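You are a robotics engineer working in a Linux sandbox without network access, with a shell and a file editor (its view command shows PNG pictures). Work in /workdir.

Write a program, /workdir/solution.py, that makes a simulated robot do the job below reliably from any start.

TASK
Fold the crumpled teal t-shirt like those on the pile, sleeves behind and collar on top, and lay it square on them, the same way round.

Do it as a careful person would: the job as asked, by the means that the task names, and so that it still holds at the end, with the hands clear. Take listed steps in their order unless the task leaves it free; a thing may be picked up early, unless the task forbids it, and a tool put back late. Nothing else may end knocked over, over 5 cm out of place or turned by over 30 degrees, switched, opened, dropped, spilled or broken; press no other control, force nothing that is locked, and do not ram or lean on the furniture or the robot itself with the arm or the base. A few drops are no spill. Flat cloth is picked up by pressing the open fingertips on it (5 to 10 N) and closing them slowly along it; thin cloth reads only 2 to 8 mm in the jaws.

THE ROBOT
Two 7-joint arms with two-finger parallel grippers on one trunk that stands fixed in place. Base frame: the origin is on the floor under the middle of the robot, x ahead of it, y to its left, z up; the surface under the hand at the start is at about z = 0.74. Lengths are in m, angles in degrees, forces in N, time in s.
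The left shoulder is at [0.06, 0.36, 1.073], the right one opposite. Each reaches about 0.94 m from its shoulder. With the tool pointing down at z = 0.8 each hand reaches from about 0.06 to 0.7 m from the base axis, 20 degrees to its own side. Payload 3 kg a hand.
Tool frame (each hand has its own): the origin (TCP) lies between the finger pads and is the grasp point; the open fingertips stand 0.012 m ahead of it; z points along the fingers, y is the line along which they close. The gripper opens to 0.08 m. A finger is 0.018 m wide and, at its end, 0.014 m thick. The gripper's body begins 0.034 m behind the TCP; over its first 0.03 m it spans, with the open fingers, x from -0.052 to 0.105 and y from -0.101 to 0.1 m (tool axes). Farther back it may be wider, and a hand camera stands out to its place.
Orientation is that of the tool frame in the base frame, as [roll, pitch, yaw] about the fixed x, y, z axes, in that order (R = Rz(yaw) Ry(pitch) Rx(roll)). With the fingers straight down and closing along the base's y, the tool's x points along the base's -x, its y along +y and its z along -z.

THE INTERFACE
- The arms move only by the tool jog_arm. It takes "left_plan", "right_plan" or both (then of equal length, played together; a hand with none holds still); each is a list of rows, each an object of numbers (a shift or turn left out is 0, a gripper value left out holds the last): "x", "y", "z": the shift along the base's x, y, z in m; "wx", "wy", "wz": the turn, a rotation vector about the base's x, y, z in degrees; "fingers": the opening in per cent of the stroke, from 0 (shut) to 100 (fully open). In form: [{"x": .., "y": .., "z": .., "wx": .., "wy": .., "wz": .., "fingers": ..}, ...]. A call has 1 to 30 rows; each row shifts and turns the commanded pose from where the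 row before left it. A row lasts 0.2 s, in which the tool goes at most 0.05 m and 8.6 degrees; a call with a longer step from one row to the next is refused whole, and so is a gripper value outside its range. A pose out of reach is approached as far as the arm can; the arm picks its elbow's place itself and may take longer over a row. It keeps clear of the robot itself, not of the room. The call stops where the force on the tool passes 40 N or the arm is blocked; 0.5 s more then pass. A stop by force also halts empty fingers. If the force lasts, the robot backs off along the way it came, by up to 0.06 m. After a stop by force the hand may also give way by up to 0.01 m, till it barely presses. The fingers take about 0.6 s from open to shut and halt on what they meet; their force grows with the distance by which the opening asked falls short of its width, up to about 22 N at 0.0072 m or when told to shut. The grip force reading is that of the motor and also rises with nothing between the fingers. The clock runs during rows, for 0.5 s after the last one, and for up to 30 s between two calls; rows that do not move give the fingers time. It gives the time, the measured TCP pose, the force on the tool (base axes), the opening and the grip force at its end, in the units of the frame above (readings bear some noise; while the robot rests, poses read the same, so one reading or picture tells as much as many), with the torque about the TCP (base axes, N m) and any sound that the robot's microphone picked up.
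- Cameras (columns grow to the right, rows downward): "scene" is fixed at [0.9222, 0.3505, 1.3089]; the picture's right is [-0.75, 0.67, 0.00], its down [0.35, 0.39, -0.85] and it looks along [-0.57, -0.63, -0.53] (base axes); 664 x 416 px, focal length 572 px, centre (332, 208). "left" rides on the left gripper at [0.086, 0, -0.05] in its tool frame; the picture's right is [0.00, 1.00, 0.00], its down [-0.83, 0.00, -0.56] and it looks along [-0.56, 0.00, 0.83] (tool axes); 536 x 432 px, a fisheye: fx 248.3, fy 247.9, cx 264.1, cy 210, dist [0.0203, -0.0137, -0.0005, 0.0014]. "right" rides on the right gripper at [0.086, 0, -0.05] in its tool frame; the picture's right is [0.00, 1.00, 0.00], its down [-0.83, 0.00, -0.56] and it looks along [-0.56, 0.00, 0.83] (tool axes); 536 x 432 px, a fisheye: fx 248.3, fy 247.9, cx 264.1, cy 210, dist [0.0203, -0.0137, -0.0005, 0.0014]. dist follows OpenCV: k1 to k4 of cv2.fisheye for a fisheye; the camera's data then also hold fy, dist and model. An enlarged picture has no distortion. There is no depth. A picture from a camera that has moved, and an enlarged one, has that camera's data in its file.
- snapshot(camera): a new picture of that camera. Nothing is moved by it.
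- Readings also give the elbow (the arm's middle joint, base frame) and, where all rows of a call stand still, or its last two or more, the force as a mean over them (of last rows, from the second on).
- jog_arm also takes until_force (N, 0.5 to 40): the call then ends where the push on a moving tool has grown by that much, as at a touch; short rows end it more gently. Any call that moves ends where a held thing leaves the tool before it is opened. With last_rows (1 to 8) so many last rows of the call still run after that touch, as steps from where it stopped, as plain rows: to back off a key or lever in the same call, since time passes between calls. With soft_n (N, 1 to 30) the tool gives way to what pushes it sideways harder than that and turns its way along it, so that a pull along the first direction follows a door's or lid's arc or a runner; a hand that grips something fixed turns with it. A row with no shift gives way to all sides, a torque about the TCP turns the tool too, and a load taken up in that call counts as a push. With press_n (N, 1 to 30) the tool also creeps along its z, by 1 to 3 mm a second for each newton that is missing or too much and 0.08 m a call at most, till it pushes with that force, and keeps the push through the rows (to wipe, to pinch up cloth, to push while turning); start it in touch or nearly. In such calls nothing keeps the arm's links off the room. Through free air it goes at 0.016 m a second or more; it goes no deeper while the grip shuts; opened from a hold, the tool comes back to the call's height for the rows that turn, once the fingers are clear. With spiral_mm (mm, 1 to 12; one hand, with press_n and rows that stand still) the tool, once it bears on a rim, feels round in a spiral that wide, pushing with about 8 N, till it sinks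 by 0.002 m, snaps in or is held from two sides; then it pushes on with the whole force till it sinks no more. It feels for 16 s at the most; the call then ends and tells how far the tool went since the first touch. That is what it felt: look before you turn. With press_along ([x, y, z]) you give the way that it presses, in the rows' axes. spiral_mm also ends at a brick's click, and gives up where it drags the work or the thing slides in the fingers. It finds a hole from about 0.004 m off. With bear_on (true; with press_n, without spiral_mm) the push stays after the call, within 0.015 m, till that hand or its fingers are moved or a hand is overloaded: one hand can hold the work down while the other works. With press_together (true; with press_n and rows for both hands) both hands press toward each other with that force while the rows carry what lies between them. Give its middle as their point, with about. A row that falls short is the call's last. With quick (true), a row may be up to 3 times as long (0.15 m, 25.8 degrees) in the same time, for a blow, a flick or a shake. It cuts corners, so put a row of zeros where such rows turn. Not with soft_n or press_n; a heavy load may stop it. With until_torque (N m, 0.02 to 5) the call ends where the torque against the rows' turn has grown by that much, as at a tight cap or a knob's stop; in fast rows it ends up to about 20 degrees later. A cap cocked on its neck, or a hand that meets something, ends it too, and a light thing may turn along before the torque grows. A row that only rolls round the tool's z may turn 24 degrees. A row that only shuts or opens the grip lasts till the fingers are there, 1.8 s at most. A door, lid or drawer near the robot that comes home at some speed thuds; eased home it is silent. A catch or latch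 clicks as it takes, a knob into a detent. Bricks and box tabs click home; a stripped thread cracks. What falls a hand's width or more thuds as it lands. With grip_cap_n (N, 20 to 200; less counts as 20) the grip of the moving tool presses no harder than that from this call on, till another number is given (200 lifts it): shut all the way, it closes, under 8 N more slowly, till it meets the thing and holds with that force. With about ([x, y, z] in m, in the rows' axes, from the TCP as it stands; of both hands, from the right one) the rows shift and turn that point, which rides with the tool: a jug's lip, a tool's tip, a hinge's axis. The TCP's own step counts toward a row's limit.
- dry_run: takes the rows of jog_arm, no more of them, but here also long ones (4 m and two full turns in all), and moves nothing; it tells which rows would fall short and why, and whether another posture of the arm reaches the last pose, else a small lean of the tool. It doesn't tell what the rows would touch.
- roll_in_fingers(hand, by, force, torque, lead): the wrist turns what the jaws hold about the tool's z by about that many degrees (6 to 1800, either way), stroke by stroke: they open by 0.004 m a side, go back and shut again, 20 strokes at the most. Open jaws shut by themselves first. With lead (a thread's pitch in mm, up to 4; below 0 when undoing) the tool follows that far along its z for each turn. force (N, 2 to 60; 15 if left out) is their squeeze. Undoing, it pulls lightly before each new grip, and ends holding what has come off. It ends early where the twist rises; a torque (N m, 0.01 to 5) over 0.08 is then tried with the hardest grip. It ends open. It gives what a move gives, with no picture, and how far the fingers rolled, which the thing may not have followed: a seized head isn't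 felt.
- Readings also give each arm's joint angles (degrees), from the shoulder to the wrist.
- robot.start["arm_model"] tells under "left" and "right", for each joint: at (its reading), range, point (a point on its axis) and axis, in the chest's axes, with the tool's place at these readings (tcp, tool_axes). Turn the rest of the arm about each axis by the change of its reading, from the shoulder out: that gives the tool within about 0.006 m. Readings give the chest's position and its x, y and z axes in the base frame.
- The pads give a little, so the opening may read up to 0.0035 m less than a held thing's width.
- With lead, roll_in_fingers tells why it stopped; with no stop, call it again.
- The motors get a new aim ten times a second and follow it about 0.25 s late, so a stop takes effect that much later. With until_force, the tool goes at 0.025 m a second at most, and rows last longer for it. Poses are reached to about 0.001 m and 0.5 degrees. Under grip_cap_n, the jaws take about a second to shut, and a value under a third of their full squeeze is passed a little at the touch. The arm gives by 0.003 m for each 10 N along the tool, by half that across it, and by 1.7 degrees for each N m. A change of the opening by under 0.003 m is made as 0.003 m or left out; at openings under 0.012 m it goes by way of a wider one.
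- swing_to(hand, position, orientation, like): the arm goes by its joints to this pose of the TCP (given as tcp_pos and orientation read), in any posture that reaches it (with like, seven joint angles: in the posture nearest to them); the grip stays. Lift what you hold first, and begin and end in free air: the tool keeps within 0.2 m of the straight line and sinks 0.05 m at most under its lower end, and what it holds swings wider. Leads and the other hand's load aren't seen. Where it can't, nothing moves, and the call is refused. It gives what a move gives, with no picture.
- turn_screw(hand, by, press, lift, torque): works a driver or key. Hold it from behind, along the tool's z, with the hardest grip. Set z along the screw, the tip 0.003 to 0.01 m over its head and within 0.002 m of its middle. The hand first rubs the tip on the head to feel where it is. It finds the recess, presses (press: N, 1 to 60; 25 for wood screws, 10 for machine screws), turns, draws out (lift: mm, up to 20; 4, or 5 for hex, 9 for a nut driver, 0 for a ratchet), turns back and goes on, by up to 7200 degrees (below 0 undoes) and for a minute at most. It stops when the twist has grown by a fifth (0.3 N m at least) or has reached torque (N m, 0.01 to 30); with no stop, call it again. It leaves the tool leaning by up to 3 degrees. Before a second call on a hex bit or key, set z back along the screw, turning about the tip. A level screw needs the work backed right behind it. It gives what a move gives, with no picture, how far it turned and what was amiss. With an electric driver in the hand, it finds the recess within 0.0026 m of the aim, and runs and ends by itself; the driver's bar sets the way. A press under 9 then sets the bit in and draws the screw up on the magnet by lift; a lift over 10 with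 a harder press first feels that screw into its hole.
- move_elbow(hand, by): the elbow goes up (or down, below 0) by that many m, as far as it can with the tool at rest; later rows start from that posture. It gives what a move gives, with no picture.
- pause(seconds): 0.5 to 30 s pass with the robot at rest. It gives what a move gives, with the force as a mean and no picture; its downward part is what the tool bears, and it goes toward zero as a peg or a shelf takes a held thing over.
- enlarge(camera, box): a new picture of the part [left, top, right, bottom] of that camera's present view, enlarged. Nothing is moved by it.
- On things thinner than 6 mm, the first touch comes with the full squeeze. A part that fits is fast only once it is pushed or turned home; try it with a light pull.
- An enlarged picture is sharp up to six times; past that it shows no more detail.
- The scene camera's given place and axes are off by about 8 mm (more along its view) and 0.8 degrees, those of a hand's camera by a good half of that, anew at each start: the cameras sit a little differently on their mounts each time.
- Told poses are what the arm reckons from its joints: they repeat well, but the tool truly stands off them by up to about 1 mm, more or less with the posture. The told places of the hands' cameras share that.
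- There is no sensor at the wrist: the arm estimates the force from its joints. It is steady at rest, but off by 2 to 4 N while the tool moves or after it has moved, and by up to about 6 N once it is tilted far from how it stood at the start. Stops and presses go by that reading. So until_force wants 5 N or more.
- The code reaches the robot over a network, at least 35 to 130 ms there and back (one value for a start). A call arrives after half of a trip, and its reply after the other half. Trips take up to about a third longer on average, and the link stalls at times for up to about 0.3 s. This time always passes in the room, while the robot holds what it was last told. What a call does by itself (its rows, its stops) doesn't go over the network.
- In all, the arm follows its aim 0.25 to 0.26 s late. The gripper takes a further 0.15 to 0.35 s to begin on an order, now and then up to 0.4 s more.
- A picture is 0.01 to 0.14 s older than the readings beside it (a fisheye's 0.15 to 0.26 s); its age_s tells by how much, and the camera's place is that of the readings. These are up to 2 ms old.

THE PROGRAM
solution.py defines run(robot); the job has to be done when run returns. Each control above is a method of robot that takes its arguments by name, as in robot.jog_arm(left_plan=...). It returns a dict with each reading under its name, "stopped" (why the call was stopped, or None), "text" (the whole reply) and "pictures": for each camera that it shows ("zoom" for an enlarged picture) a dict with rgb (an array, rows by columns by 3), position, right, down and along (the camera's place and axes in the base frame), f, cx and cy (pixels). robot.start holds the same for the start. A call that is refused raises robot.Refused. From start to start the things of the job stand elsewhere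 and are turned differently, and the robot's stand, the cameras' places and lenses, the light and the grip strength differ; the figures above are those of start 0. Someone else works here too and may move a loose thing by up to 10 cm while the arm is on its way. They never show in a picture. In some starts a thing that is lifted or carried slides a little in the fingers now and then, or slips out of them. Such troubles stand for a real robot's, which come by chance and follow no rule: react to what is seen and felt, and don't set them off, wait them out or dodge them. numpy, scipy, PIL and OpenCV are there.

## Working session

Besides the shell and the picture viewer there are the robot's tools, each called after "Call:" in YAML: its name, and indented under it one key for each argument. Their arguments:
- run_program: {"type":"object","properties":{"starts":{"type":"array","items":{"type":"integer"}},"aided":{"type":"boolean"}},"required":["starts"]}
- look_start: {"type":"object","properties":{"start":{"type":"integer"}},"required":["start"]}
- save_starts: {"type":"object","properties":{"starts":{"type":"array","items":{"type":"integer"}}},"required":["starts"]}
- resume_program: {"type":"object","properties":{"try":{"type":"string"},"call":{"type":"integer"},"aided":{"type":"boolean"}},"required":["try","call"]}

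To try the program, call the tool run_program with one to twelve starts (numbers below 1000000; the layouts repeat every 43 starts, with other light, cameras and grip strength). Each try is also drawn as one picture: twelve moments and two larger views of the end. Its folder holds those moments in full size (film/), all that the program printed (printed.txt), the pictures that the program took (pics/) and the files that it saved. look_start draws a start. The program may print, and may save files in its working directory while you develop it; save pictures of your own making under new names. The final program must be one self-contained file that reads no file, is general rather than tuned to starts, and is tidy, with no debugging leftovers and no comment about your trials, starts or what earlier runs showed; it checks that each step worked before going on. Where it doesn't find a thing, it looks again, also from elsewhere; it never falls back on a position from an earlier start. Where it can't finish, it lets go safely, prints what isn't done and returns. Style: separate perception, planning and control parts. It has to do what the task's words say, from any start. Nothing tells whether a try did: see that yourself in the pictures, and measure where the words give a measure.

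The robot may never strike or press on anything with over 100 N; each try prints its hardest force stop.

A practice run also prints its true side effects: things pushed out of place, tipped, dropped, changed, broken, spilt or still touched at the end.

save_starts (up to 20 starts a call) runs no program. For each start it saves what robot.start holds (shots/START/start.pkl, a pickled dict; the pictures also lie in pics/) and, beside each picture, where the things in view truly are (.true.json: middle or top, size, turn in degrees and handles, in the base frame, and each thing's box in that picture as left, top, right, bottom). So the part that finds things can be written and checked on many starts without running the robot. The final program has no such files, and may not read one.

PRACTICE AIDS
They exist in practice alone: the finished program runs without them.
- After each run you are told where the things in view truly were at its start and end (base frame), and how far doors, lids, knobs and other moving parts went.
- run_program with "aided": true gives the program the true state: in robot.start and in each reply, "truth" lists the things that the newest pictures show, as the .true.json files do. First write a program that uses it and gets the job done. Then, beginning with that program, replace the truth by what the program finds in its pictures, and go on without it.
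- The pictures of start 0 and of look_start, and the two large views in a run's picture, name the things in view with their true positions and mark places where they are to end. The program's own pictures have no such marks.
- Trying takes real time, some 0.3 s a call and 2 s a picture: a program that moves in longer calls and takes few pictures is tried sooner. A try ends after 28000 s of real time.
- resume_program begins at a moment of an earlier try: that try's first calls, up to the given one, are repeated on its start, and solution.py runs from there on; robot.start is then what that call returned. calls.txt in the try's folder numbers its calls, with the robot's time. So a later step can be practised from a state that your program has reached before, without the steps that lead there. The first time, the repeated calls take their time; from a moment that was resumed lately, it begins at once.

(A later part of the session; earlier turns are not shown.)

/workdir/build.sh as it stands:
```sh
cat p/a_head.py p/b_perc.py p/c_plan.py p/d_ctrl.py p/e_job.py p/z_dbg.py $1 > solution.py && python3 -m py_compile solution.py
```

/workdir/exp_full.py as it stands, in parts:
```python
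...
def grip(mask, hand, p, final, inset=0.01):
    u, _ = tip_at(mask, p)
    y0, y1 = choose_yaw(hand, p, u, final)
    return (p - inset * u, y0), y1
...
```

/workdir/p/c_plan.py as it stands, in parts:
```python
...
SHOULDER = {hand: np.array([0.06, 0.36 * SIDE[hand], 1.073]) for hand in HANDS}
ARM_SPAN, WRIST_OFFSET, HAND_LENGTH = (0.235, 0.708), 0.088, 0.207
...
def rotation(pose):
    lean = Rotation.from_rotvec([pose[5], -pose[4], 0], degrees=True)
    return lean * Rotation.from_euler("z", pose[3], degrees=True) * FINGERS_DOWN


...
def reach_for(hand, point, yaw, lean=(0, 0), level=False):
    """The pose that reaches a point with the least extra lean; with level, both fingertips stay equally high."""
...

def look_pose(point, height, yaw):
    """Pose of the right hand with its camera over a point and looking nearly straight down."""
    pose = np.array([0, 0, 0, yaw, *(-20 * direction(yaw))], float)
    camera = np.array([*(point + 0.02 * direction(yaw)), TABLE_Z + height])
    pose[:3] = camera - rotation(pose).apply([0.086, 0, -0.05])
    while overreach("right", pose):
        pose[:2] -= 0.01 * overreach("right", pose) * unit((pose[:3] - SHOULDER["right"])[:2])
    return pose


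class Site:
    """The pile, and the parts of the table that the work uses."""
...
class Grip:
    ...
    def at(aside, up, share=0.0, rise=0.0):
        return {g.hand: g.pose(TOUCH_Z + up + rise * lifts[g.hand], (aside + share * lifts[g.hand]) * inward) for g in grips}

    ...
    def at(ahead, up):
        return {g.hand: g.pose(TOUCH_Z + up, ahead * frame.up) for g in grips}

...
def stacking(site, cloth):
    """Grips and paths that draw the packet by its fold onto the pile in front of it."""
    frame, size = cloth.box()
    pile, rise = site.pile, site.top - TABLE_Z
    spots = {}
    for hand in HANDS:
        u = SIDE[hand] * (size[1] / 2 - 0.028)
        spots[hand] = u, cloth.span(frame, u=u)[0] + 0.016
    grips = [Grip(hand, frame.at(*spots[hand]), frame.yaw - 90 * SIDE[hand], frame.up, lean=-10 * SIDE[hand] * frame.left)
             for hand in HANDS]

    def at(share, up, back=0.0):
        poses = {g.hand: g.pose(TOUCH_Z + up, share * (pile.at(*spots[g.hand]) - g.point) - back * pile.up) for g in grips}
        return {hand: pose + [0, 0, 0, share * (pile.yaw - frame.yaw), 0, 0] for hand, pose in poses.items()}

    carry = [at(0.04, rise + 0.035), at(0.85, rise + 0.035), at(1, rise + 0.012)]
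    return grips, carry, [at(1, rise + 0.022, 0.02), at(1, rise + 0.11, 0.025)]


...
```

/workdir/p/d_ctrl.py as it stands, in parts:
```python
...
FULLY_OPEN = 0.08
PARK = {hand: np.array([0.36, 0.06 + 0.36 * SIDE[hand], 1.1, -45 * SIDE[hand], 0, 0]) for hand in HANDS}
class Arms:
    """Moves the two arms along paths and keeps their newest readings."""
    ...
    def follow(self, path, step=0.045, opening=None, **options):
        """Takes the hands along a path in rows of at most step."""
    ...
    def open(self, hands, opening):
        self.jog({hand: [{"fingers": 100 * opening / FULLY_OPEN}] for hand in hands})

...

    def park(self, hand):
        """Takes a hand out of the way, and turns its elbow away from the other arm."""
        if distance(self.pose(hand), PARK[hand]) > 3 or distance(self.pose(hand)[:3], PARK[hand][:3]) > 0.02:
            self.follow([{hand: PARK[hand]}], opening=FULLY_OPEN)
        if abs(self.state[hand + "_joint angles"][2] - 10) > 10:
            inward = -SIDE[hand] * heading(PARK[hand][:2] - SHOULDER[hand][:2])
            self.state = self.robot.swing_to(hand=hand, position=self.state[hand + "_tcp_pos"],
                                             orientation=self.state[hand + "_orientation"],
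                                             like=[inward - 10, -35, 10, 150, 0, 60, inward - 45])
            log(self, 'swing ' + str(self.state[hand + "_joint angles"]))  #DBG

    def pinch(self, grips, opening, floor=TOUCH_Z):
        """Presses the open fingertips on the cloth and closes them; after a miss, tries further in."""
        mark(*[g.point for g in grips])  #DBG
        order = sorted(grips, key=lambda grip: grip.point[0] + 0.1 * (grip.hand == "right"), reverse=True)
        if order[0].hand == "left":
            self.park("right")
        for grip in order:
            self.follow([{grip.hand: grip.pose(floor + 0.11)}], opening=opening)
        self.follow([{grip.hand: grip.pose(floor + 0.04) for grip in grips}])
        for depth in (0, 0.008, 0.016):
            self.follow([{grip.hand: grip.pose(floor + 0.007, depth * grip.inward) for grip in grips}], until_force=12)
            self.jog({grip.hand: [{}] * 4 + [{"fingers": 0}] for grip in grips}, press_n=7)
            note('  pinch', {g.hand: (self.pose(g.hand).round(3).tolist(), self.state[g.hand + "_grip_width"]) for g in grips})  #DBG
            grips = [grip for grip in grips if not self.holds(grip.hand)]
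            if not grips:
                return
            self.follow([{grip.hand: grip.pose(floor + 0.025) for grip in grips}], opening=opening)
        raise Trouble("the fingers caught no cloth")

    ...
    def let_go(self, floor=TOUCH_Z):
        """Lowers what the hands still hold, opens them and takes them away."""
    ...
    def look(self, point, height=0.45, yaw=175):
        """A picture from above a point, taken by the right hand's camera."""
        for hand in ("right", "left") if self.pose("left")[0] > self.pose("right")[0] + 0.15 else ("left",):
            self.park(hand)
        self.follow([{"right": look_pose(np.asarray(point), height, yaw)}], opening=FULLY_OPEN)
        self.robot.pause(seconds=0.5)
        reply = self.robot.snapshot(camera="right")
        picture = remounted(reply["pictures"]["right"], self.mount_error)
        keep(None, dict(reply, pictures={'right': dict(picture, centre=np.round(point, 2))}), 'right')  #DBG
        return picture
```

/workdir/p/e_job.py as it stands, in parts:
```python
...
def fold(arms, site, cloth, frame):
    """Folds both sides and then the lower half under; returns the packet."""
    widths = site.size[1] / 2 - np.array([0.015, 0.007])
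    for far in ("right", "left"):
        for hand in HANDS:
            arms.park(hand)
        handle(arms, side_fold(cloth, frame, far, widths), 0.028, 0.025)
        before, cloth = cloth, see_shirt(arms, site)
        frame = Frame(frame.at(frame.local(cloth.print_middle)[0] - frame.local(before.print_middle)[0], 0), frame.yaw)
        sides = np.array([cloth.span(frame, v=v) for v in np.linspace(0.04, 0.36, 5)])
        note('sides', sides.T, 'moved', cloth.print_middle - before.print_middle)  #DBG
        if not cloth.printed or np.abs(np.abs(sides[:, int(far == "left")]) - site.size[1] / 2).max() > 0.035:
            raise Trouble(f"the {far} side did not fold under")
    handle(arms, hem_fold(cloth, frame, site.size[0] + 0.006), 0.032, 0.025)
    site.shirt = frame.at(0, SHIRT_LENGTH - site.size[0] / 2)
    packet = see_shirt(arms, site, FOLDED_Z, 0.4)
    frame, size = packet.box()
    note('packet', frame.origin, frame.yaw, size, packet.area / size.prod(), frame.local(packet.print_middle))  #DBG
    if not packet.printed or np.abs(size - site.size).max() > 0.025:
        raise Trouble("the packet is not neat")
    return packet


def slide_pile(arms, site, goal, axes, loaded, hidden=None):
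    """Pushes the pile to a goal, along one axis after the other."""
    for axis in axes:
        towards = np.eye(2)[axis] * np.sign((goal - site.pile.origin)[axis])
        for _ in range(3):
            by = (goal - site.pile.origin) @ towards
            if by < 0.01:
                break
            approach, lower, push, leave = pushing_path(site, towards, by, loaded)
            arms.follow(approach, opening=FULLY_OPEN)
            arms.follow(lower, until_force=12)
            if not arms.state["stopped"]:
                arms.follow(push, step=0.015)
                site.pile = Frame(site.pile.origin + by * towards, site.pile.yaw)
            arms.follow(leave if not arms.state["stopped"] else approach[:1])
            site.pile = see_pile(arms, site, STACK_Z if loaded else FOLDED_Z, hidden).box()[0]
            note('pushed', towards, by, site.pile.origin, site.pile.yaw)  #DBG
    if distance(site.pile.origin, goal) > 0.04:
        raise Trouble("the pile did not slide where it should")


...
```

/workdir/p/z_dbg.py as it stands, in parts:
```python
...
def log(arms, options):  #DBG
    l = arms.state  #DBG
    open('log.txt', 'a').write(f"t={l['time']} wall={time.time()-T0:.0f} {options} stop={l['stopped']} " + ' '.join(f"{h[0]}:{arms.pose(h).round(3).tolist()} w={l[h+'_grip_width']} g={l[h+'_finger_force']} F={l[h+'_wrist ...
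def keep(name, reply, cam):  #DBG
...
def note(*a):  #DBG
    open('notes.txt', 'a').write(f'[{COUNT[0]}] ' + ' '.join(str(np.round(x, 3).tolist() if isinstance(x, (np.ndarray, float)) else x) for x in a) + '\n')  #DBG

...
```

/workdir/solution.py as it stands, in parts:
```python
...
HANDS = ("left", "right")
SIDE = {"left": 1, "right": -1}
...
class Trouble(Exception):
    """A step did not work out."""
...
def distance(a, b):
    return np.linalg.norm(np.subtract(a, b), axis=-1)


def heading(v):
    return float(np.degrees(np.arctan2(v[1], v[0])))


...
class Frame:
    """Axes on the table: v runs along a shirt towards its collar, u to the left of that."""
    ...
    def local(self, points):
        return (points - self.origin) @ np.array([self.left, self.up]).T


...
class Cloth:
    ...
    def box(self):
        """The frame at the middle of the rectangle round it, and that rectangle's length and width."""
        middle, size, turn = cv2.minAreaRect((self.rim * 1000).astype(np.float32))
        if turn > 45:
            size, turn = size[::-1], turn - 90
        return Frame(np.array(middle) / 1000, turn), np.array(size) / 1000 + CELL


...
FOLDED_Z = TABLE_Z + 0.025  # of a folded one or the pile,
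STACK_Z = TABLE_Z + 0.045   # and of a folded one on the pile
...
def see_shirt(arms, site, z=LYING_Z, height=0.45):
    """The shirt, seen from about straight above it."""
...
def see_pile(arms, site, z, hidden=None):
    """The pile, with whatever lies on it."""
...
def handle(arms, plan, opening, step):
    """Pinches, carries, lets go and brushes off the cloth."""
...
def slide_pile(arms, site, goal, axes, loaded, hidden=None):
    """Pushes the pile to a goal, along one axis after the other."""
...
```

View /workdir/view/a.png

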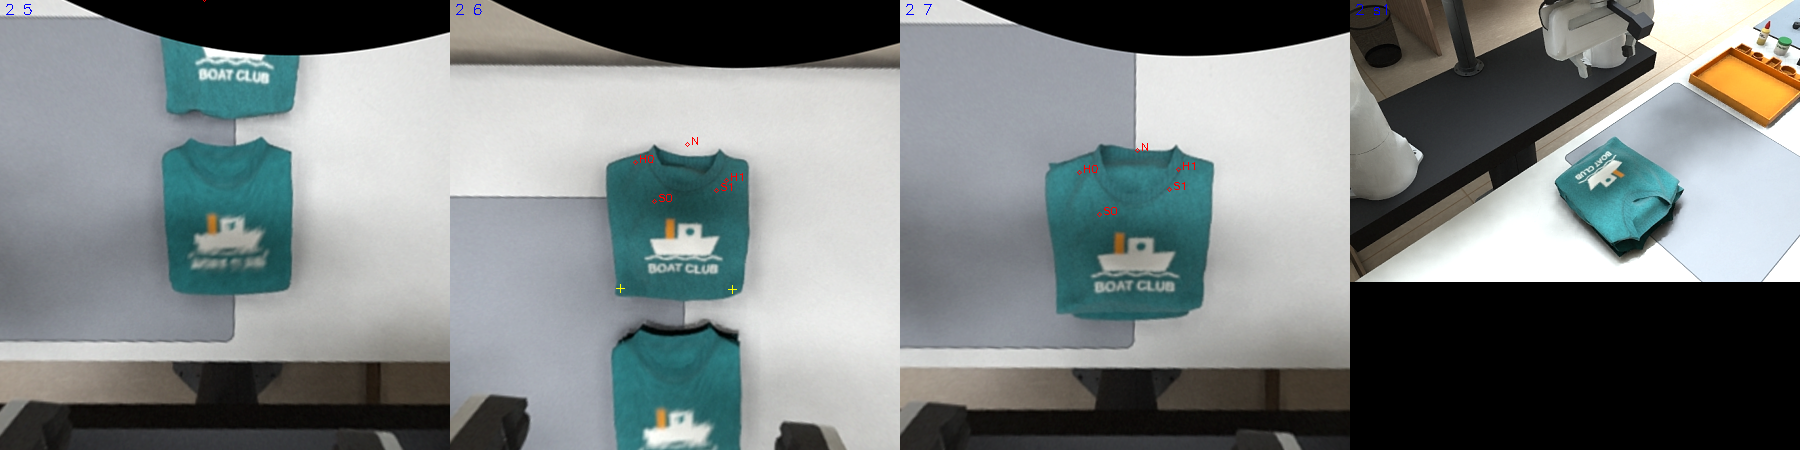

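View /workdir/runs/035_start2/film.png

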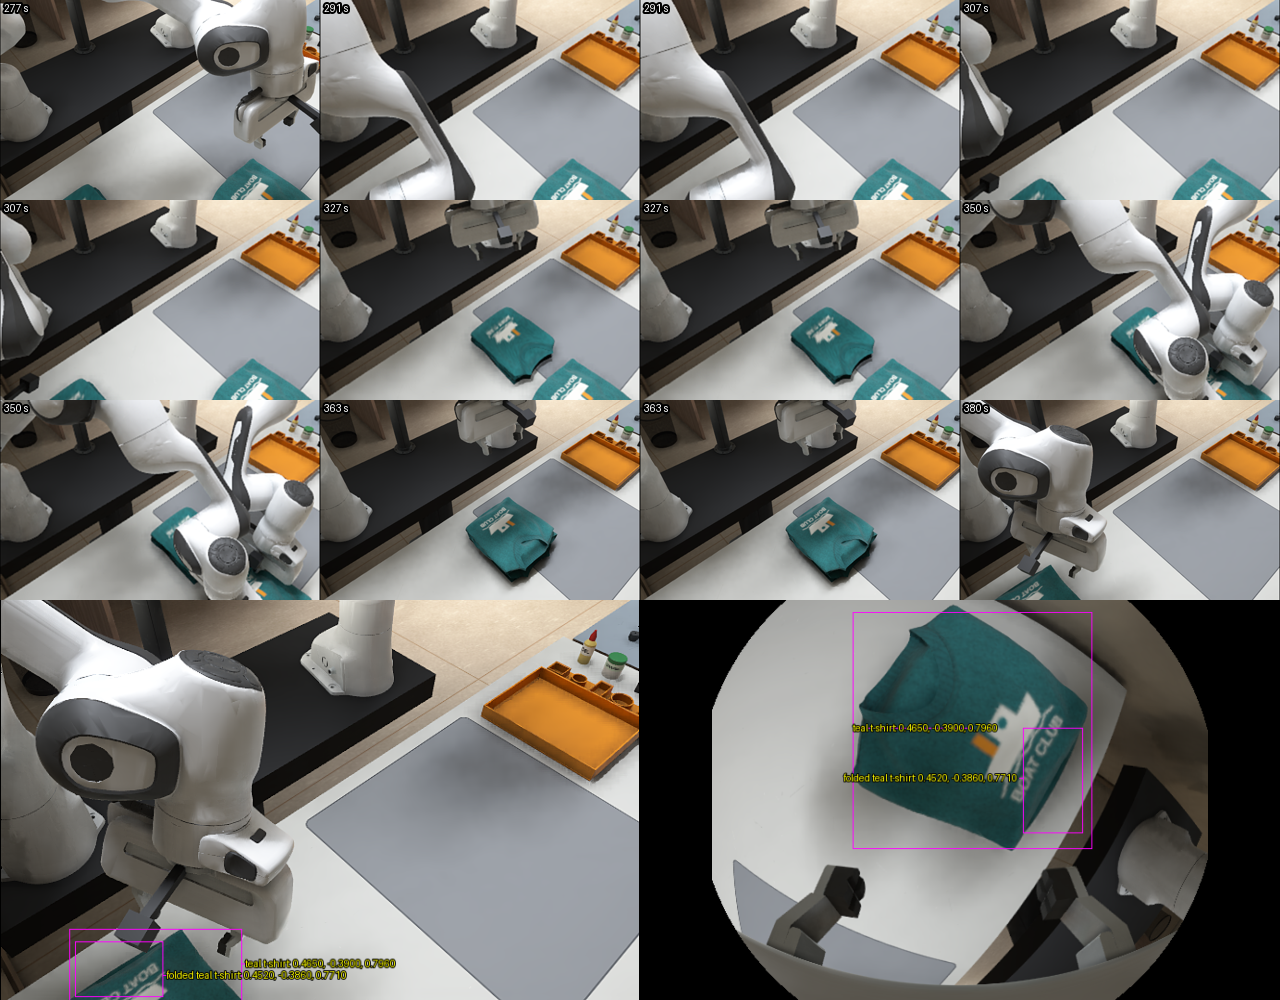

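```bash
cd /workdir; grep -n "snapshot" runs/035*/calls.txt | tail -9 | tr '\n' ';'; python3 - <<'EOF'
import re
s=open('p/d_ctrl.py').read()
a=s.index("    def park(self, hand):"); b=s.index("    def pinch(")
s=s[:a]+'''    def untwist(self, hand):
        """Brings an elbow that has swung aside back to the top, clear of the room and the other arm."""
        joints, pose = list(self.state[hand + "_joint angles"]), self.pose(hand)
        if abs(joints[2]) > 10:
            wrist = pose[:3] - HAND_LENGTH * rotation(pose).apply([0, 0, 1]) - SHOULDER[hand]
            joints[0], joints[2] = -SIDE[hand] * heading(wrist), 0.0
            joints[4], joints[6] = 0.0, joints[0] + SIDE[hand] * pose[3]
            before = self.state[hand + "_joint angles"]  #DBG
            self.state = self.robot.swing_to(hand=hand, position=self.state[hand + "_tcp_pos"],
                                             orientation=self.state[hand + "_orientation"], like=joints)
            log(self, f'swing {hand} {before} ' + str(self.state[hand + "_joint angles"]))  #DBG

    def park(self, hand):
        if distance(self.pose(hand)[:3], PARK[hand][:3]) > 0.02:
            self.follow([{hand: PARK[hand]}], opening=FULLY_OPEN)
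        self.untwist(hand)

'''+s[b:]
s=s.replace('''        self.follow([{"right": look_pose(''','''        self.untwist("right")
        self.follow([{"right": look_pose(''')
open('p/d_ctrl.py','w').write(s)
s=open('p/z_dbg.py').read()
s=s.replace("F={l[h+'_wrist_force']}","E={np.round(l[h+'_elbow'],2).tolist()} q3={l[h+'_joint angles'][2]}").replace("'chest')))[:400]","'chest', 'left joints', 'right joints')))[:300]")
open('p/z_dbg.py','w').write(s)
s=open('p/c_plan.py').read()
s=s.replace("    carry = [at(0.04, rise + 0.035), at(0.85, rise + 0.035), at(1, rise + 0.012)]\n","    carry = CARRY\n")
open('p/c_plan.py','w').write(s)
EOF
cat > exp_t.py <<'EOF'
def main(robot):
    arms = Arms(robot); arms.mount_error = np.array([6.232, 2.406, 0.732, 3.647, -7.16, 1.267]) / 1000
    site = Site(Frame([0.484, -0.002], 0), np.array([0.227, 0.188]), 0.785, 0.26); site.home = Frame([0.498, -0.397], 1)
    site.shirt = np.array([0.74, 0])
    packet = see_shirt(arms, site, FOLDED_Z, 0.4)
    note([(t['centre'], t.get('turn_deg')) for t in robot.snapshot(camera='right')['truth']])
    handle(arms, stacking(site, packet), 0.04, 0.02)
    top = see_pile(arms, site, STACK_Z)
    frame, size = top.box()
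    note('stacked', site.pile.local(frame.origin), frame.yaw - site.pile.yaw, size, site.pile.local(top.print_middle))
    note(robot.snapshot(camera='right')['truth'])
    if FULL:
        slide_pile(arms, site, site.home.origin, (1, 0), True)
        arms.let_go()
EOF
cat > v.sh <<'EOF'
sh build.sh exp_t.py; sed -i "s/CARRY/$1/; s/if FULL/if $2/" solution.py
EOF
sh v.sh "[at(0.0, 0.1), at(0.12, rise + 0.21), at(0.56, rise + 0.12), at(0.95, rise + 0.035), at(1, rise + 0.012)]" 1
```

```text
136:136 276.7 s snapshot;140:140 279.6 s snapshot;144:144 285.1 s snapshot;148:148 288.0 s snapshot;156:156 300.7 s snapshot;166:166 329.6 s snapshot;170:170 333.2 s snapshot;182:182 362.6 s snapshot;183:183 362.7 s snapshot;
```

Call:
resume_program:
  try: "runs/035_start2"
  call: 166
  aided: true

```text
start 2: the program ran to its end; ended at 385 s after 23 calls; force stops 0; side effects: none; picture: runs/036_start2/film.png
truly, at the start (base frame, m): teal t-shirt middle [0.484, -0.093, 0.766], its own corners (two of the hem, then the upper outer ends) [[0.429, -0.194, 0.742], [0.418, -0.02, 0.747], [0.475, -0.052, 0.741], [0.479, -0.139, 0.741]], the middle of its top edge [0.5, -0.024, 0.751], 22% lying open; folded teal t-shirt middle [0.5, -0.397, 0.771], turned -89.0 degrees; folded teal t-shirt middle [0.51, -0.393, 0.75], turned -91.0 degrees
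truly, at the end (base frame, m): teal t-shirt middle [0.474, -0.39, 0.796], its own corners (two of the hem, then the upper outer ends) [[0.561, -0.324, 0.786], [0.56, -0.469, 0.786], [0.53, -0.436, 0.791], [0.501, -0.356, 0.791]], the middle of its top edge [0.584, -0.405, 0.783], 31% lying open; folded teal t-shirt middle [0.482, -0.391, 0.771], turned -93.0 degrees; folded teal t-shirt middle [0.487, -0.397, 0.75], turned -93.0 degrees
Trouble('stopped in row 12 (right hand): the arm was blocked; the commanded pose is now the measured
```

```bash
cd /workdir; cat runs/036*/notes.txt | cut -c1-900; sed 's/l:.*r:/r:/; s/wall=[0-9]* //; s/stop=None//' runs/036*/log.txt | cut -c1-220 | tail -32;  HALF=0.2 COLS=4 python3 tools/m.py 36 450 ^2 ^3 ^4
```

```text
[1] [([0.74, -0.006, 0.757], None), ([0.484, -0.003, 0.771], None), ([0.493, -0.006, 0.75], None)]
[1]   pinch {'left': ([0.657, 0.072, 0.757, -90.355, 0.431, -10.203], 0.0052), 'right': ([0.656, -0.076, 0.758, 89.974, 0.301, 9.9], 0.0039)}
[2] stacked [-0.003, -0.007] 0.0 [0.232, 0.232] [-0.009, -0.05]
[2] [{'name': 'teal t-shirt', 'centre': [0.476, -0.003, 0.796], 'corners': [[0.364, 0.088, 0.794], [0.381, -0.099, 0.791], [0.562, -0.114, 0.796], [0.561, 0.103, 0.764]], 'top_z': 0.823, 'own_corners': [[0.557, 0.07, 0.786], [0.568, -0.076, 0.786], [0.536, -0.045, 0.791], [0.501, 0.033, 0.791]], 'lies_open': 0.3, 'neck': [0.586, -0.009, 0.783]}, {'name': 'folded teal t-shirt', 'centre': [0.484, -0.003, 0.771], 'size': [0.189, 0.229, 0.021], 'yaw': -89.0, 'tilt': 0, 'foot_top_z': [0.761, 0.782]}, {'name': 'folded teal t-shirt', 'centre': [0.493, -0.006, 0.75], 'size': [0.189, 0.229, 0.021], 'yaw': -89.0, 'tilt': 0, 'foot_top_z': [0.738, 0.762]}]
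[2] Traceback (most recent call last):
  File "solution.py", line 850, in run
    try: (globals().get('main') or _run)(robot)  #DBG
         ~~~~~~~~~~~~~~~~~~~~~~~~~~~~~~~^^^^^^^
  File "solution.py", line 865, in main
    slide_pile(arms, site, site.home.origin, (1, 0), True)
    ~~~~~~~~~~^^^^^^^^^^^^^^^^^^^^^^^^^^^^^^^^^^^^^^^^^^^^
  File "solution.py", line 799, in slide_pile
    site.pile = see_pile(arms, site, STACK_Z if loaded else FOLDED_Z, hidden).box()[0]
                ~~~~~~~~^^^^^^^^^^^^^^^^^^^^^^^^^^^^^^^^^^^^^^^^^^^^^^^^^^^^^
  File "solution.py", line 673, in see_pile
    pile = find_folded(arms.look(site.pile.origin + [0, aside], 0.42), z, site.pile.origin, 0.16, hidden)
                       ~~~~~~~~~^^^^^^^^^^^^^^^^^^^^^^^^^^^^^^^^^^^^^
  File "solution.py", line 603, in look
    self.follow([{"right": look_pose(np.asarray(point), height, yaw)}], opening=FULLY_OPEN)
    ~~~~~~~~~~~^^^^^^^^^^^^^^^^^^^^^^^^^^^^^^^^^^^^^^^^^^^^^^^^^^^^^^^^^^^^^^^^^^^^^^^^^^^^
  File "solution.py", line 533, in follow
    self.jog({hand: rows[first:first + 30] for hand, rows in plans.items()}, **options)
    ~~~~~~~~^^^^^^^^^^^^^^^^^^^^^^^^^^^^^^^^^^^^^^^^^^^^^^^^^^^^^^^^^^^^^^^^^^^^^^^^^^^
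  File "solution.py", line 515, in jog
    raise Trouble(self.state["stopped"])
<run_path>.Trouble: stopped in row 12 (right hand): the arm was blocked; the commanded pose is now the measured one

t=331.5 swing right [79.6, -16.6, -26.1, 136.1, -31.3, 52.4, -103.1] [40.8, -15.3, 10.8, 137.0, -18.6, 48.3, -112.3]  r:[0.392, 0.004, 1.083, 174.882, 19.912, -1.88] w=0.0796 g=0.2 E=[0.05, -0.35, 1.4] q3=10.8 
t=333.2 {}  r:[0.657, 0.007, 1.063, 174.965, 19.607, -1.92] w=0.0796 g=0.0 E=[0.22, -0.26, 1.34] q3=3.6 
t=337.4 {}  r:[0.654, -0.077, 0.864, 89.791, 0.135, 9.8] w=0.0395 g=0.2 E=[0.28, -0.26, 1.3] q3=-1.0 
t=340.5 {}  r:[0.654, -0.077, 0.864, 89.891, 0.118, 9.8] w=0.0395 g=0.2 E=[0.28, -0.26, 1.3] q3=-1.0 
t=341.6 {}  r:[0.654, -0.076, 0.793, 89.891, 0.118, 9.8] w=0.0395 g=0.1 E=[0.3, -0.25, 1.26] q3=0.6 
t=343.5 {'until_force': 12}  r:[0.654, -0.077, 0.762, 89.983, 0.201, 9.8] w=0.0395 g=0.3 E=[0.32, -0.25, 1.24] q3=1.4 
t=349.9 {'press_n': 7}  r:[0.656, -0.076, 0.758, 89.974, 0.301, 9.9] w=0.0039 g=13.0 E=[0.32, -0.25, 1.24] q3=1.6 
t=356.4 {}  r:[0.394, -0.077, 0.807, 90.0, -0.0, 10.3] w=0.0039 g=12.6 E=[0.19, -0.26, 1.36] q3=12.1 
t=357.4 {}  r:[0.394, -0.077, 0.807, 90.5, -0.089, 10.2] w=0.0159 g=0.1 E=[0.19, -0.26, 1.36] q3=12.2 
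t=358.5 {}  r:[0.369, -0.078, 0.909, 89.926, -0.284, 9.9] w=0.0159 g=0.0 E=[0.09, -0.32, 1.4] q3=9.7 
t=360.9 {}  r:[0.37, -0.077, 0.909, 89.935, -0.385, 9.901] w=0.0159 g=0.1 E=[0.09, -0.32, 1.4] q3=9.7 
t=363.6 {}  r:[0.4, 0.006, 1.083, 174.935, 19.54, -1.539] w=0.0796 g=0.1 E=[0.05, -0.34, 1.4] q3=13.9 
t=368.4 {}  r:[0.484, 0.126, 0.819, 89.727, -0.054, -30.3] w=0.0796 g=0.1 E=[0.25, -0.13, 1.21] q3=9.1 
t=371.4 {'until_force': 12}  r:[0.484, 0.125, 0.757, 90.2, 0.106, -30.3] w=0.0796 g=0.1 E=[0.26, -0.12, 1.17] q3=8.4 
t=377.8 {}  r:[0.484, -0.289, 0.758, 90.0, 0.0, -29.6] w=0.0796 g=0.0 E=[0.26, -0.28, 1.32] q3=-9.5 
t=379.3 {}  r:[0.484, -0.269, 0.898, 90.273, 0.052, -29.9] w=0.0796 g=0.1 E=[0.16, -0.32, 1.38] q3=-4.7 
t=384.6 {} stop=stopped in row 12 (right hand): the arm was blocked; the commanded pose is now the measured one r: 1 | stopped in row 12 (right hand): the arm was blocked; the commanded pose is now the measured one
```

View /workdir/view/a.png

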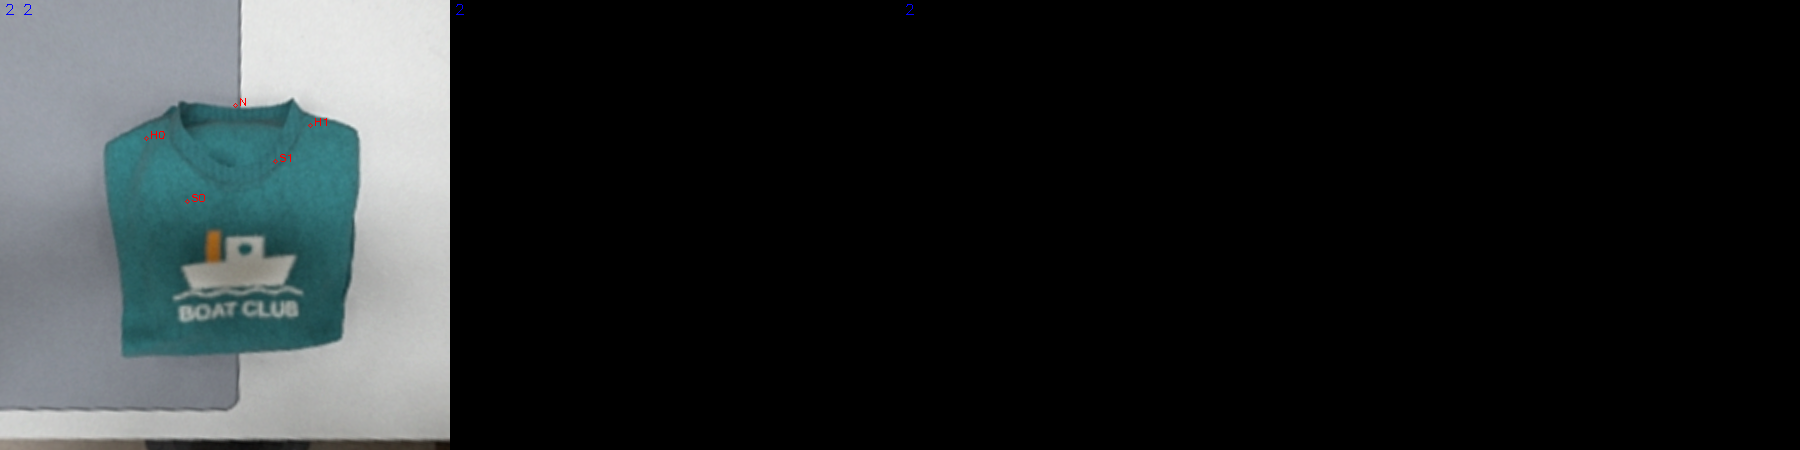

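```bash
cd /workdir; tail -1 runs/036*/log.txt | cut -c1-900; tail -1 runs/035*/log.txt | cut -c1-900; python3 - <<'EOF'
import cv2,glob,numpy as np
fs=sorted(glob.glob('runs/036*/film/*')); print(fs[-4:])
EOF
```

```text
t=384.6 wall=167 {} stop=stopped in row 12 (right hand): the arm was blocked; the commanded pose is now the measured one l:[0.36, 0.419, 1.101, -45.5, -0.002, -0.283] w=0.0798 g=0.0 E=[-0.1, 0.3, 1.35] q3=4.9 r:[0.407, -0.38, 1.062, 167.869, 18.023, -4.663] w=0.0796 g=0.1 E=[-0.11, -0.47, 1.33] q3=-26.2 the right forearm leant on something, up to 79 N | hardest press of base, trunk or arm so far: 76 N | stops so far: 1 | stopped in row 12 (right hand): the arm was blocked; the commanded pose is now the measured one
t=380.2 wall=157 {} stop=stopped in row 6 (right hand): the arm was blocked (forearm on something outside); the commanded pose is now the measured one l:[0.36, 0.419, 1.101, -44.9, -0.283, -0.0] w=0.0796 g=0.0 F=[-0.2, 0.6, -1.0] r:[0.459, -0.303, 0.954, 116.452, 6.289, -21.801] w=0.0798 g=0.0 F=[0.9, -0.8, 0.0] right joints allow a turn about the tool's z of: [190.0, -150.0] | the right forearm leant on something, up to 62 N | hardest press of base, trunk or arm so far: 42 N | stops so far: 1 | stopped in row 6 (right hand): the arm was blocked (forearm on something outside); the commanded pose is now the measured one
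['runs/036_start2/film/08_350s.png', 'runs/036_start2/film/09_368s.png', 'runs/036_start2/film/10_368s.png', 'runs/036_start2/film/11_385s.png']
```

```bash
cd /workdir; NOT=1 HALF=0.15 python3 tools/m.py 36 600 ^2; cp view/a.png view/b.png; NOT=1 HALF=0.15 python3 tools/m.py 35 600 ^6 ^7; python3 -c "
import cv2,numpy as np
a=np.hstack([cv2.imread('view/a.png'),cv2.imread('view/b.png')]); cv2.imwrite('view/a.png',np.clip(a*1.5,0,255))"
```

```text
[ WARN:0@0.054] global loadsave.cpp:1063 imwrite_ Unsupported depth image for selected encoder is fallbacked to CV_8U.
```

View /workdir/view/a.png

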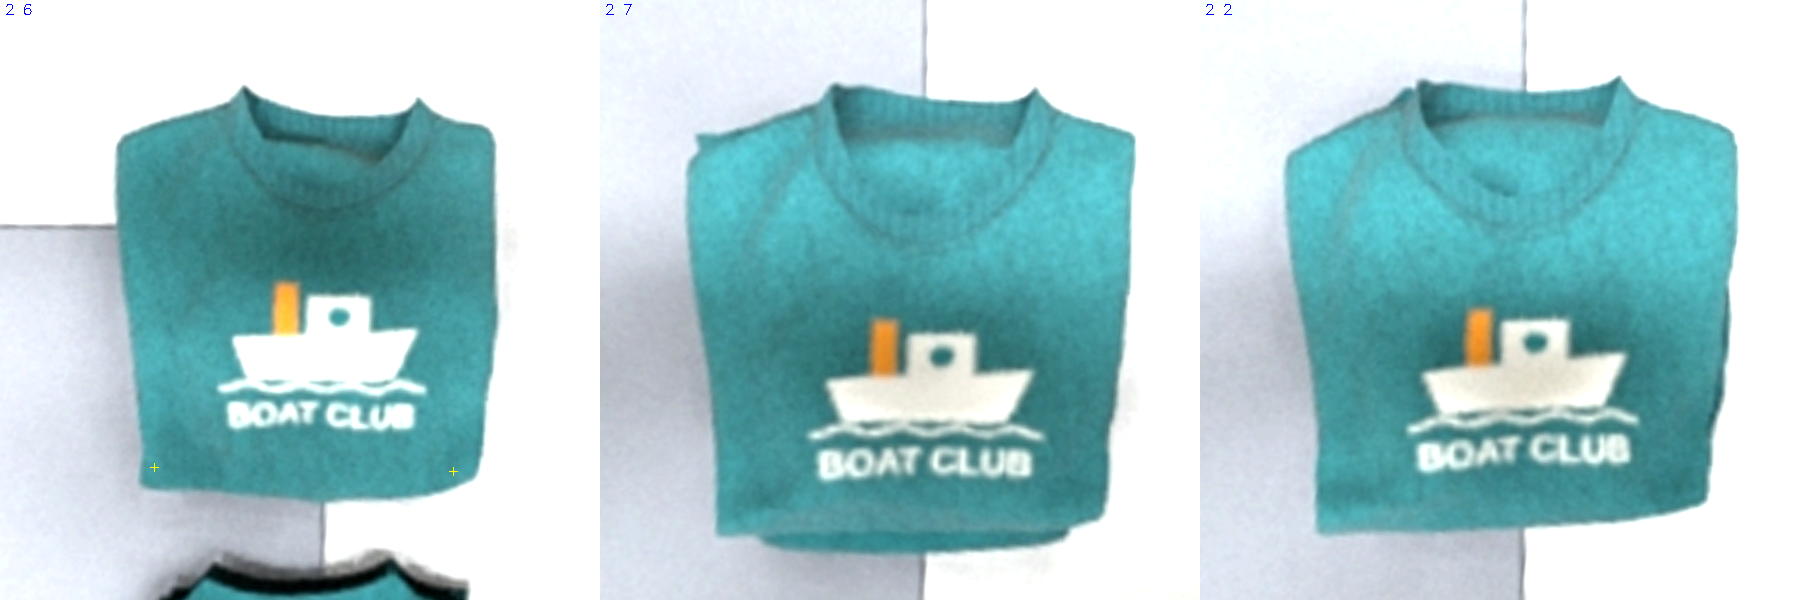

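```bash
cd /workdir; python3 - <<'EOF'
s=open('p/c_plan.py').read()
s=s.replace("    carry = CARRY\n","""    hang = size[0] - 0.015
    carry = [at(0, 0.1), at(0.12, rise + hang), at(0.56, rise + 0.57 * hang), at(0.95, rise + 0.035), at(1, rise + 0.012)]
""")
s=s.replace('''def look_pose(''','''def posture(model, hand, pose):
    """Joint angles for a pose with the elbow on top, and no farther out than the shoulder."""
    rest, points, axes = (np.array(model[key]) for key in ("at", "point", "axis"))
    chest = np.array([0, 0, SHOULDER[hand][2]])

    def misfit(joints):
        turn, shift = Rotation.identity(), chest
        for k, angle in enumerate(joints - rest):
            if k == 3:
                elbow = turn.apply(points[k]) + shift
            turned = turn * Rotation.from_rotvec(axes[k] * angle, degrees=True)
            turn, shift = turned, shift + turn.apply(points[k]) - turned.apply(points[k])
        tool = turn * Rotation.from_matrix(np.transpose(model["tool_axes"]))
        outside = max(SIDE[hand] * (elbow - SHOULDER[hand])[1], 0)
        return [*1000 * (turn.apply(model["tcp"]) + shift - pose[:3]),
                *5 * (tool * rotation(pose).inv()).as_rotvec(degrees=True), 100 * outside, 0.05 * joints[2]]

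    low, high = np.array(model["range"]).T
    inward = -SIDE[hand] * heading(pose[:3] - SHOULDER[hand])
    guess = np.clip([inward, 10, 0, 110, 0, 70, inward + SIDE[hand] * pose[3]], low + 1, high - 1)
    return optimize.least_squares(misfit, guess, bounds=(low, high), max_nfev=60).x


def look_pose(''')
open('p/c_plan.py','w').write(s)
s=open('p/d_ctrl.py').read()
a=s.index("    def untwist("); b=s.index("    def pinch(")
s=s[:a]+'''    def travel(self, hand, pose):
        """Swings an arm through free air into a posture that keeps its elbow off the room and the other arm."""
        joints = posture(self.robot.start["arm_model"][hand], hand, pose)
        self.state = self.robot.swing_to(hand=hand, position=pose[:3].tolist(), like=joints.tolist(),
                                         orientation=orientation_of(pose))
        log(self, f'swing {hand} {joints.round().tolist()} ' + str(np.round(self.state[hand + "_joint angles"]).tolist()))  #DBG
        if self.state["stopped"]:
            raise Trouble(self.state["stopped"])

    def park(self, hand):
        if distance(self.pose(hand)[:3], PARK[hand][:3]) > 0.02:
            self.travel(hand, PARK[hand])

'''+s[b:]
s=s.replace('''        self.untwist("right")
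        self.follow([{"right": look_pose(np.asarray(point), height, yaw)}], opening=FULLY_OPEN)
        self.robot.pause(seconds=0.5)
''','''        self.travel("right", look_pose(np.asarray(point), height, yaw))
        self.open(["right"], FULLY_OPEN)
''')
s=s.replace('''            self.follow([{grip.hand: grip.pose(floor + 0.11)}], opening=opening)
        self.follow([{grip.hand: grip.pose(floor + 0.04) for grip in grips}])
''','''            self.travel(grip.hand, grip.pose(floor + 0.13))
        self.follow([{grip.hand: grip.pose(floor + 0.04) for grip in grips}], step=0.025, opening=opening)
''')
s=s.replace('''self.robot.swing_to(hand=hand, position=pose[:3].tolist(), like=joints.tolist(),
                                         orientation=orientation_of(pose))''','''self.robot.swing_to(hand=hand, position=pose[:3].tolist(), like=joints.tolist(),
                                         orientation=rotation(pose).as_euler("xyz", degrees=True).tolist())''')
open('p/d_ctrl.py','w').write(s)
s=open('p/e_job.py').read()
s=s.replace('''            arms.follow(approach, opening=FULLY_OPEN)
''','''            arms.travel("right", approach[0]["right"])
            arms.follow(approach[1:], opening=FULLY_OPEN)
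''')
s=s.replace("widths = site.size[1] / 2 - np.array([0.015, 0.007])","widths = site.size[1] / 2 - np.array([0.008, 0.016])")
s=s.replace('''        for hand in HANDS:
            arms.park(hand)
        handle(arms, side''','''        handle(arms, side''')
open('p/e_job.py','w').write(s)
EOF
sh build.sh; python3 - <<'EOF'
import pickle,time,numpy as np
exec(open('solution.py').read())
m=pickle.load(open('shots/0/start.pkl','rb'))['arm_model']
for h,p in [('right',look_pose(np.array([0.484,-0.397]),0.42,175)),('right',look_pose(np.array([0.45,-0.2]),0.42,175)),('right',look_pose(np.array([0.45,-0.2]),0.42,0)),('right',look_pose(np.array([0.7,-0.597]),0.42,0)),('left',PARK['left']),('right',PARK['right']),('left',reach_for('left',[0.88,0.08,0.88],-180,level=True)),('right',reach_for('right',[0.48,0.12,0.89],90,(0,-30))),('right',reach_for('right',[0.45,-0.72,0.89],-90)),('left',reach_for('left',[0.45,-0.08,0.89],0))]:
    t=time.time(); print(h,p.round(2),posture(m[h],h,p).round(),round(time.time()-t,2))
EOF
```

```text
right [  0.4   -0.39   1.08 175.    19.92  -1.74] [  -5.  -51.   -0.  166.   -0.   45. -180.] 0.03
right [  0.37  -0.19   1.08 175.    19.92  -1.74] [  10.  -50.   23.  163.   10.   48. -152.] 0.02
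right [  0.53  -0.2    1.08   0.   -20.    -0.  ] [ 16.   3.   0. 110.   6.  86.  15.] 0.02
right [  0.71  -0.57   1.08   0.   -20.    -0.  ] [  9.  55. -59.  48.  34. 111. -33.] 0.06
left [  0.36   0.42   1.1  -45.     0.     0.  ] [-11. -47.  -0. 155.   0.  72. -56.] 0.02
right [ 0.36 -0.3   1.1  45.    0.    0.  ] [  3. -47.   7. 155.   5.  72. -39.] 0.02
left [ 8.8e-01  8.0e-02  8.8e-01 -1.8e+02  2.4e+01  0.0e+00] [  20.   67.   -0.   48.  -12.   43. -153.] 0.03
right [  0.48   0.12   0.89  90.     0.   -30.  ] [ 54.  42.  -0.  81. -17.  82. -30.] 0.03
right [  0.45  -0.72   0.89 -90.     0.     0.  ] [ 20.  29. -63. 129.  39.  44.  21.] 0.03
left [ 0.45 -0.08  0.89  0.    0.    0.  ] [ 48.  21.   0. 119.  -0.  40.  48.] 0.01
```

```bash
cd /workdir; python3 - <<'EOF'
s=open('p/c_plan.py').read()
s=s.replace('''outside = max(SIDE[hand] * (elbow - SHOULDER[hand])[1], 0)''','''outside = max(SIDE[hand] * elbow[1] - limit, 0)''')
s=s.replace('''    chest = np.array([0, 0, SHOULDER[hand][2]])
''','''    chest = np.array([0, 0, SHOULDER[hand][2]])
    limit = max(abs(SHOULDER[hand][1]), SIDE[hand] * pose[1] - 0.15)
''')
s=s.replace('with the elbow on top, and no farther out than the shoulder.','with the elbow on top, and not sticking out to the side.')
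open('p/c_plan.py','w').write(s)
EOF
sh build.sh
```

```text
(no output)
```

Call:
run_program:
  starts: [2,10,13,27,0,20,5,35]
  aided: true

```text
start 2: the program ran to its end; ended at 434 s after 194 calls; force stops 0; side effects: none; picture: runs/037_start2/film.png
truly, at the start (base frame, m): teal t-shirt middle [0.484, -0.093, 0.766], its own corners (two of the hem, then the upper outer ends) [[0.429, -0.194, 0.742], [0.418, -0.02, 0.747], [0.475, -0.052, 0.741], [0.479, -0.139, 0.741]], the middle of its top edge [0.5, -0.024, 0.751], 22% lying open; folded teal t-shirt middle [0.5, -0.397, 0.771], turned -89.0 degrees; folded teal t-shirt middle [0.51, -0.393, 0.75], turned -91.0 degrees
truly, at the end (base frame, m): teal t-shirt middle [0.663, 0.003, 0.749], its own corners (two of the hem, then the upper outer ends) [[0.434, 0.05, 0.742], [0.435, -0.046, 0.742], [0.789, -0.052, 0.741], [0.773, 0.058, 0.741]], the middle of its top edge [0.855, 0.007, 0.743], 50% lying open; folded teal t-shirt middle [0.515, -0.404, 0.75], turned -93.0 degrees; folded teal t-shirt middle [0.506, -0.416, 0.771], turned -92.0 degrees
Spreading the shirt again: stopped in row 30 (right hand): the arm was blocked (forearm on something outside); the commanded pose is now the measured one.
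Spreading the shirt again: the fingers caught no cloth.
Spreading the shirt again: the fingers caught no cloth.
Refused('it found no way there; nothing moved')

start 10: the program ran to its end; ended at 291 s after 125 calls; force stops 0; side effects: none; picture: runs/037_start10/film.png
truly, at the start (base frame, m): teal t-shirt middle [0.608, -0.297, 0.766], its own corners (two of the hem, then the upper outer ends) [[0.576, -0.407, 0.742], [0.528, -0.239, 0.747], [0.59, -0.259, 0.741], [0.612, -0.343, 0.741]], the middle of its top edge [0.608, -0.226, 0.751], 22% lying open; folded teal t-shirt middle [0.55, -0.597, 0.771], turned -89.0 degrees; folded teal t-shirt middle [0.56, -0.593, 0.75], turned -91.0 degrees
truly, at the end (base frame, m): teal t-shirt middle [0.68, -0.001, 0.75], its own corners (two of the hem, then the upper outer ends) [[0.464, 0.024, 0.745], [0.455, -0.044, 0.742], [0.801, -0.033, 0.742], [0.806, 0.076, 0.741]], the middle of its top edge [0.877, 0.012, 0.742], 45% lying open; shaft oiler middle [0.405, 0.588, 0.781], turned -97.0 degrees; grease pot middle [0.473, 0.588, 0.763], turned -83.0 degrees; cell tester middle [0.541, 0.588, 0.772], turned -76.0 degrees; receiver battery middle [0.609, 0.588, 0.768], turned -104.0 degrees
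Refused('it found no way there; nothing moved')

start 13: the program ran to its end; ended at 178 s after 79 calls; force stops 0; side effects: none; picture: runs/037_start13/film.png
truly, at the start (base frame, m): teal t-shirt middle [0.732, -0.153, 0.766], its own corners (two of the hem, then the upper outer ends) [[0.666, -0.246, 0.742], [0.676, -0.072, 0.747], [0.728, -0.11, 0.741], [0.721, -0.197, 0.741]], the middle of its top edge [0.756, -0.086, 0.751], 22% lying open; folded teal t-shirt middle [0.7, -0.447, 0.771], turned -89.0 degrees; folded teal t-shirt middle [0.71, -0.443, 0.75], turned -91.0 degrees
truly, at the end (base frame, m): teal t-shirt middle [0.712, -0.015, 0.746], its own corners (two of the hem, then the upper outer ends) [[0.494, 0.141, 0.742], [0.49, -0.152, 0.742], [0.806, -0.19, 0.741], [0.811, 0.134, 0.741]], the middle of its top edge [0.908, -0.024, 0.742], 89% lying open; folded teal t-shirt middle [0.71, -0.443, 0.75], turned -91.0 degrees; folded teal t-shirt middle [0.7, -0.447, 0.771], turned -89.0 degrees
Refused('it found no way there; nothing moved')

start 27: the program ran to its end; ended at 307 s after 136 calls; force stops 0; side effects: none; picture: runs/037_start27/film.png
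truly, at the start (base frame, m): teal t-shirt middle [0.443, -0.282, 0.766], its own corners (two of the hem, then the upper outer ends) [[0.389, -0.383, 0.742], [0.377, -0.209, 0.747], [0.433, -0.241, 0.741], [0.438, -0.328, 0.741]], the middle of its top edge [0.458, -0.213, 0.751], 22% lying open; folded teal t-shirt middle [0.45, -0.547, 0.771], turned -89.0 degrees; folded teal t-shirt middle [0.46, -0.543, 0.75], turned -91.0 degrees
truly, at the end (base frame, m): teal t-shirt middle [0.623, -0.005, 0.751], its own corners (two of the hem, then the upper outer ends) [[0.414, 0.087, 0.745], [0.412, -0.046, 0.742], [0.749, -0.081, 0.741], [0.754, 0.043, 0.741]], the middle of its top edge [0.816, -0.021, 0.742], 46% lying open; shaft oiler middle [0.305, 0.638, 0.781], turned -97.0 degrees; grease pot middle [0.373, 0.638, 0.763], turned -83.0 degrees; cell tester middle [0.441, 0.638, 0.772], turned -76.0 degrees; receiver battery middle [0.509, 0.638, 0.768], turned -104.0 degrees
Refused('it found no way there; nothing moved')

start 0: the program ran to its end; ended at 231 s after 105 calls; force stops 0; side effects: none; picture: runs/037_start0/film.png
truly, at the start (base frame, m): teal t-shirt middle [0.705, -0.155, 0.766], its own corners (two of the hem, then the upper outer ends) [[0.657, -0.259, 0.742], [0.633, -0.087, 0.747], [0.692, -0.114, 0.741], [0.703, -0.201, 0.741]], the middle of its top edge [0.715, -0.084, 0.751], 22% lying open; folded teal t-shirt middle [0.65, -0.447, 0.771], turned -89.0 degrees; folded teal t-shirt middle [0.66, -0.443, 0.75], turned -91.0 degrees
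truly, at the end (base frame, m): teal t-shirt middle [0.68, 0.001, 0.751], its own corners (two of the hem, then the upper outer ends) [[0.462, 0.065, 0.742], [0.47, -0.035, 0.746], [0.805, -0.067, 0.741], [0.8, 0.068, 0.741]], the middle of its top edge [0.877, -0.001, 0.742], 45% lying open; folded teal t-shirt middle [0.65, -0.447, 0.771], turned -89.0 degrees; folded teal t-shirt middle [0.66, -0.443, 0.75], turned -91.0 degrees
Refused('it found no way there; nothing moved')

start 20: the program ran to its end; ended at 249 s after 105 calls; force stops 0; side effects: none; picture: runs/037_start20/film.png
truly, at the start (base frame, m): teal t-shirt middle [0.626, -0.167, 0.766], its own corners (two of the hem, then the upper outer ends) [[0.591, -0.276, 0.742], [0.548, -0.107, 0.747], [0.609, -0.129, 0.741], [0.629, -0.213, 0.741]], the middle of its top edge [0.629, -0.096, 0.751], 22% lying open; folded teal t-shirt middle [0.6, -0.497, 0.771], turned -89.0 degrees; folded teal t-shirt middle [0.61, -0.493, 0.75], turned -91.0 degrees
truly, at the end (base frame, m): teal t-shirt middle [0.686, -0.01, 0.751], its own corners (two of the hem, then the upper outer ends) [[0.478, 0.03, 0.745], [0.475, -0.058, 0.745], [0.796, -0.081, 0.745], [0.816, 0.062, 0.741]], the middle of its top edge [0.885, -0.001, 0.742], 45% lying open; shaft oiler middle [0.455, 0.688, 0.781], turned -97.0 degrees
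Refused('it found no way there; nothing moved')

start 5: the program ran to its end; ended at 237 s after 108 calls; force stops 0; side effects: none; picture: runs/037_start5/film.png
truly, at the start (base frame, m): teal t-shirt middle [0.649, -0.086, 0.766], its own corners (two of the hem, then the upper outer ends) [[0.58, -0.178, 0.742], [0.593, -0.004, 0.747], [0.645, -0.044, 0.741], [0.637, -0.13, 0.741]], the middle of its top edge [0.674, -0.019, 0.751], 22% lying open; folded teal t-shirt middle [0.6, -0.397, 0.771], turned -89.0 degrees; folded teal t-shirt middle [0.61, -0.393, 0.75], turned -91.0 degrees
truly, at the end (base frame, m): teal t-shirt middle [0.678, 0.002, 0.752], its own corners (two of the hem, then the upper outer ends) [[0.462, 0.072, 0.742], [0.469, -0.063, 0.745], [0.798, -0.05, 0.741], [0.799, 0.069, 0.741]], the middle of its top edge [0.878, 0.008, 0.742], 46% lying open; folded teal t-shirt middle [0.6, -0.397, 0.771], turned -89.0 degrees; folded teal t-shirt middle [0.61, -0.393, 0.75], turned -91.0 degrees
Refused('it found no way there; nothing moved')

start 35: the program ran to its end; ended at 230 s after 105 calls; force stops 0; side effects: none; picture: runs/037_start35/film.png
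truly, at the start (base frame, m): teal t-shirt middle [0.428, -0.154, 0.766], its own corners (two of the hem, then the upper outer ends) [[0.339, -0.227, 0.742], [0.394, -0.061, 0.747], [0.434, -0.112, 0.741], [0.406, -0.195, 0.741]], the middle of its top edge [0.468, -0.096, 0.751], 22% lying open; folded teal t-shirt middle [0.45, -0.447, 0.771], turned -89.0 degrees; folded teal t-shirt middle [0.46, -0.443, 0.75], turned -91.0 degrees
truly, at the end (base frame, m): teal t-shirt middle [0.624, -0.004, 0.751], its own corners (two of the hem, then the upper outer ends) [[0.405, 0.061, 0.742], [0.411, -0.05, 0.745], [0.748, -0.059, 0.741], [0.746, 0.056, 0.741]], the middle of its top edge [0.824, -0.001, 0.742], 46% lying open; folded teal t-shirt middle [0.46, -0.443, 0.75], turned -91.0 degrees; folded teal t-shirt middle [0.45, -0.447, 0.771], turned -89.0 degrees
Refused('it found no way there; nothing moved')
```

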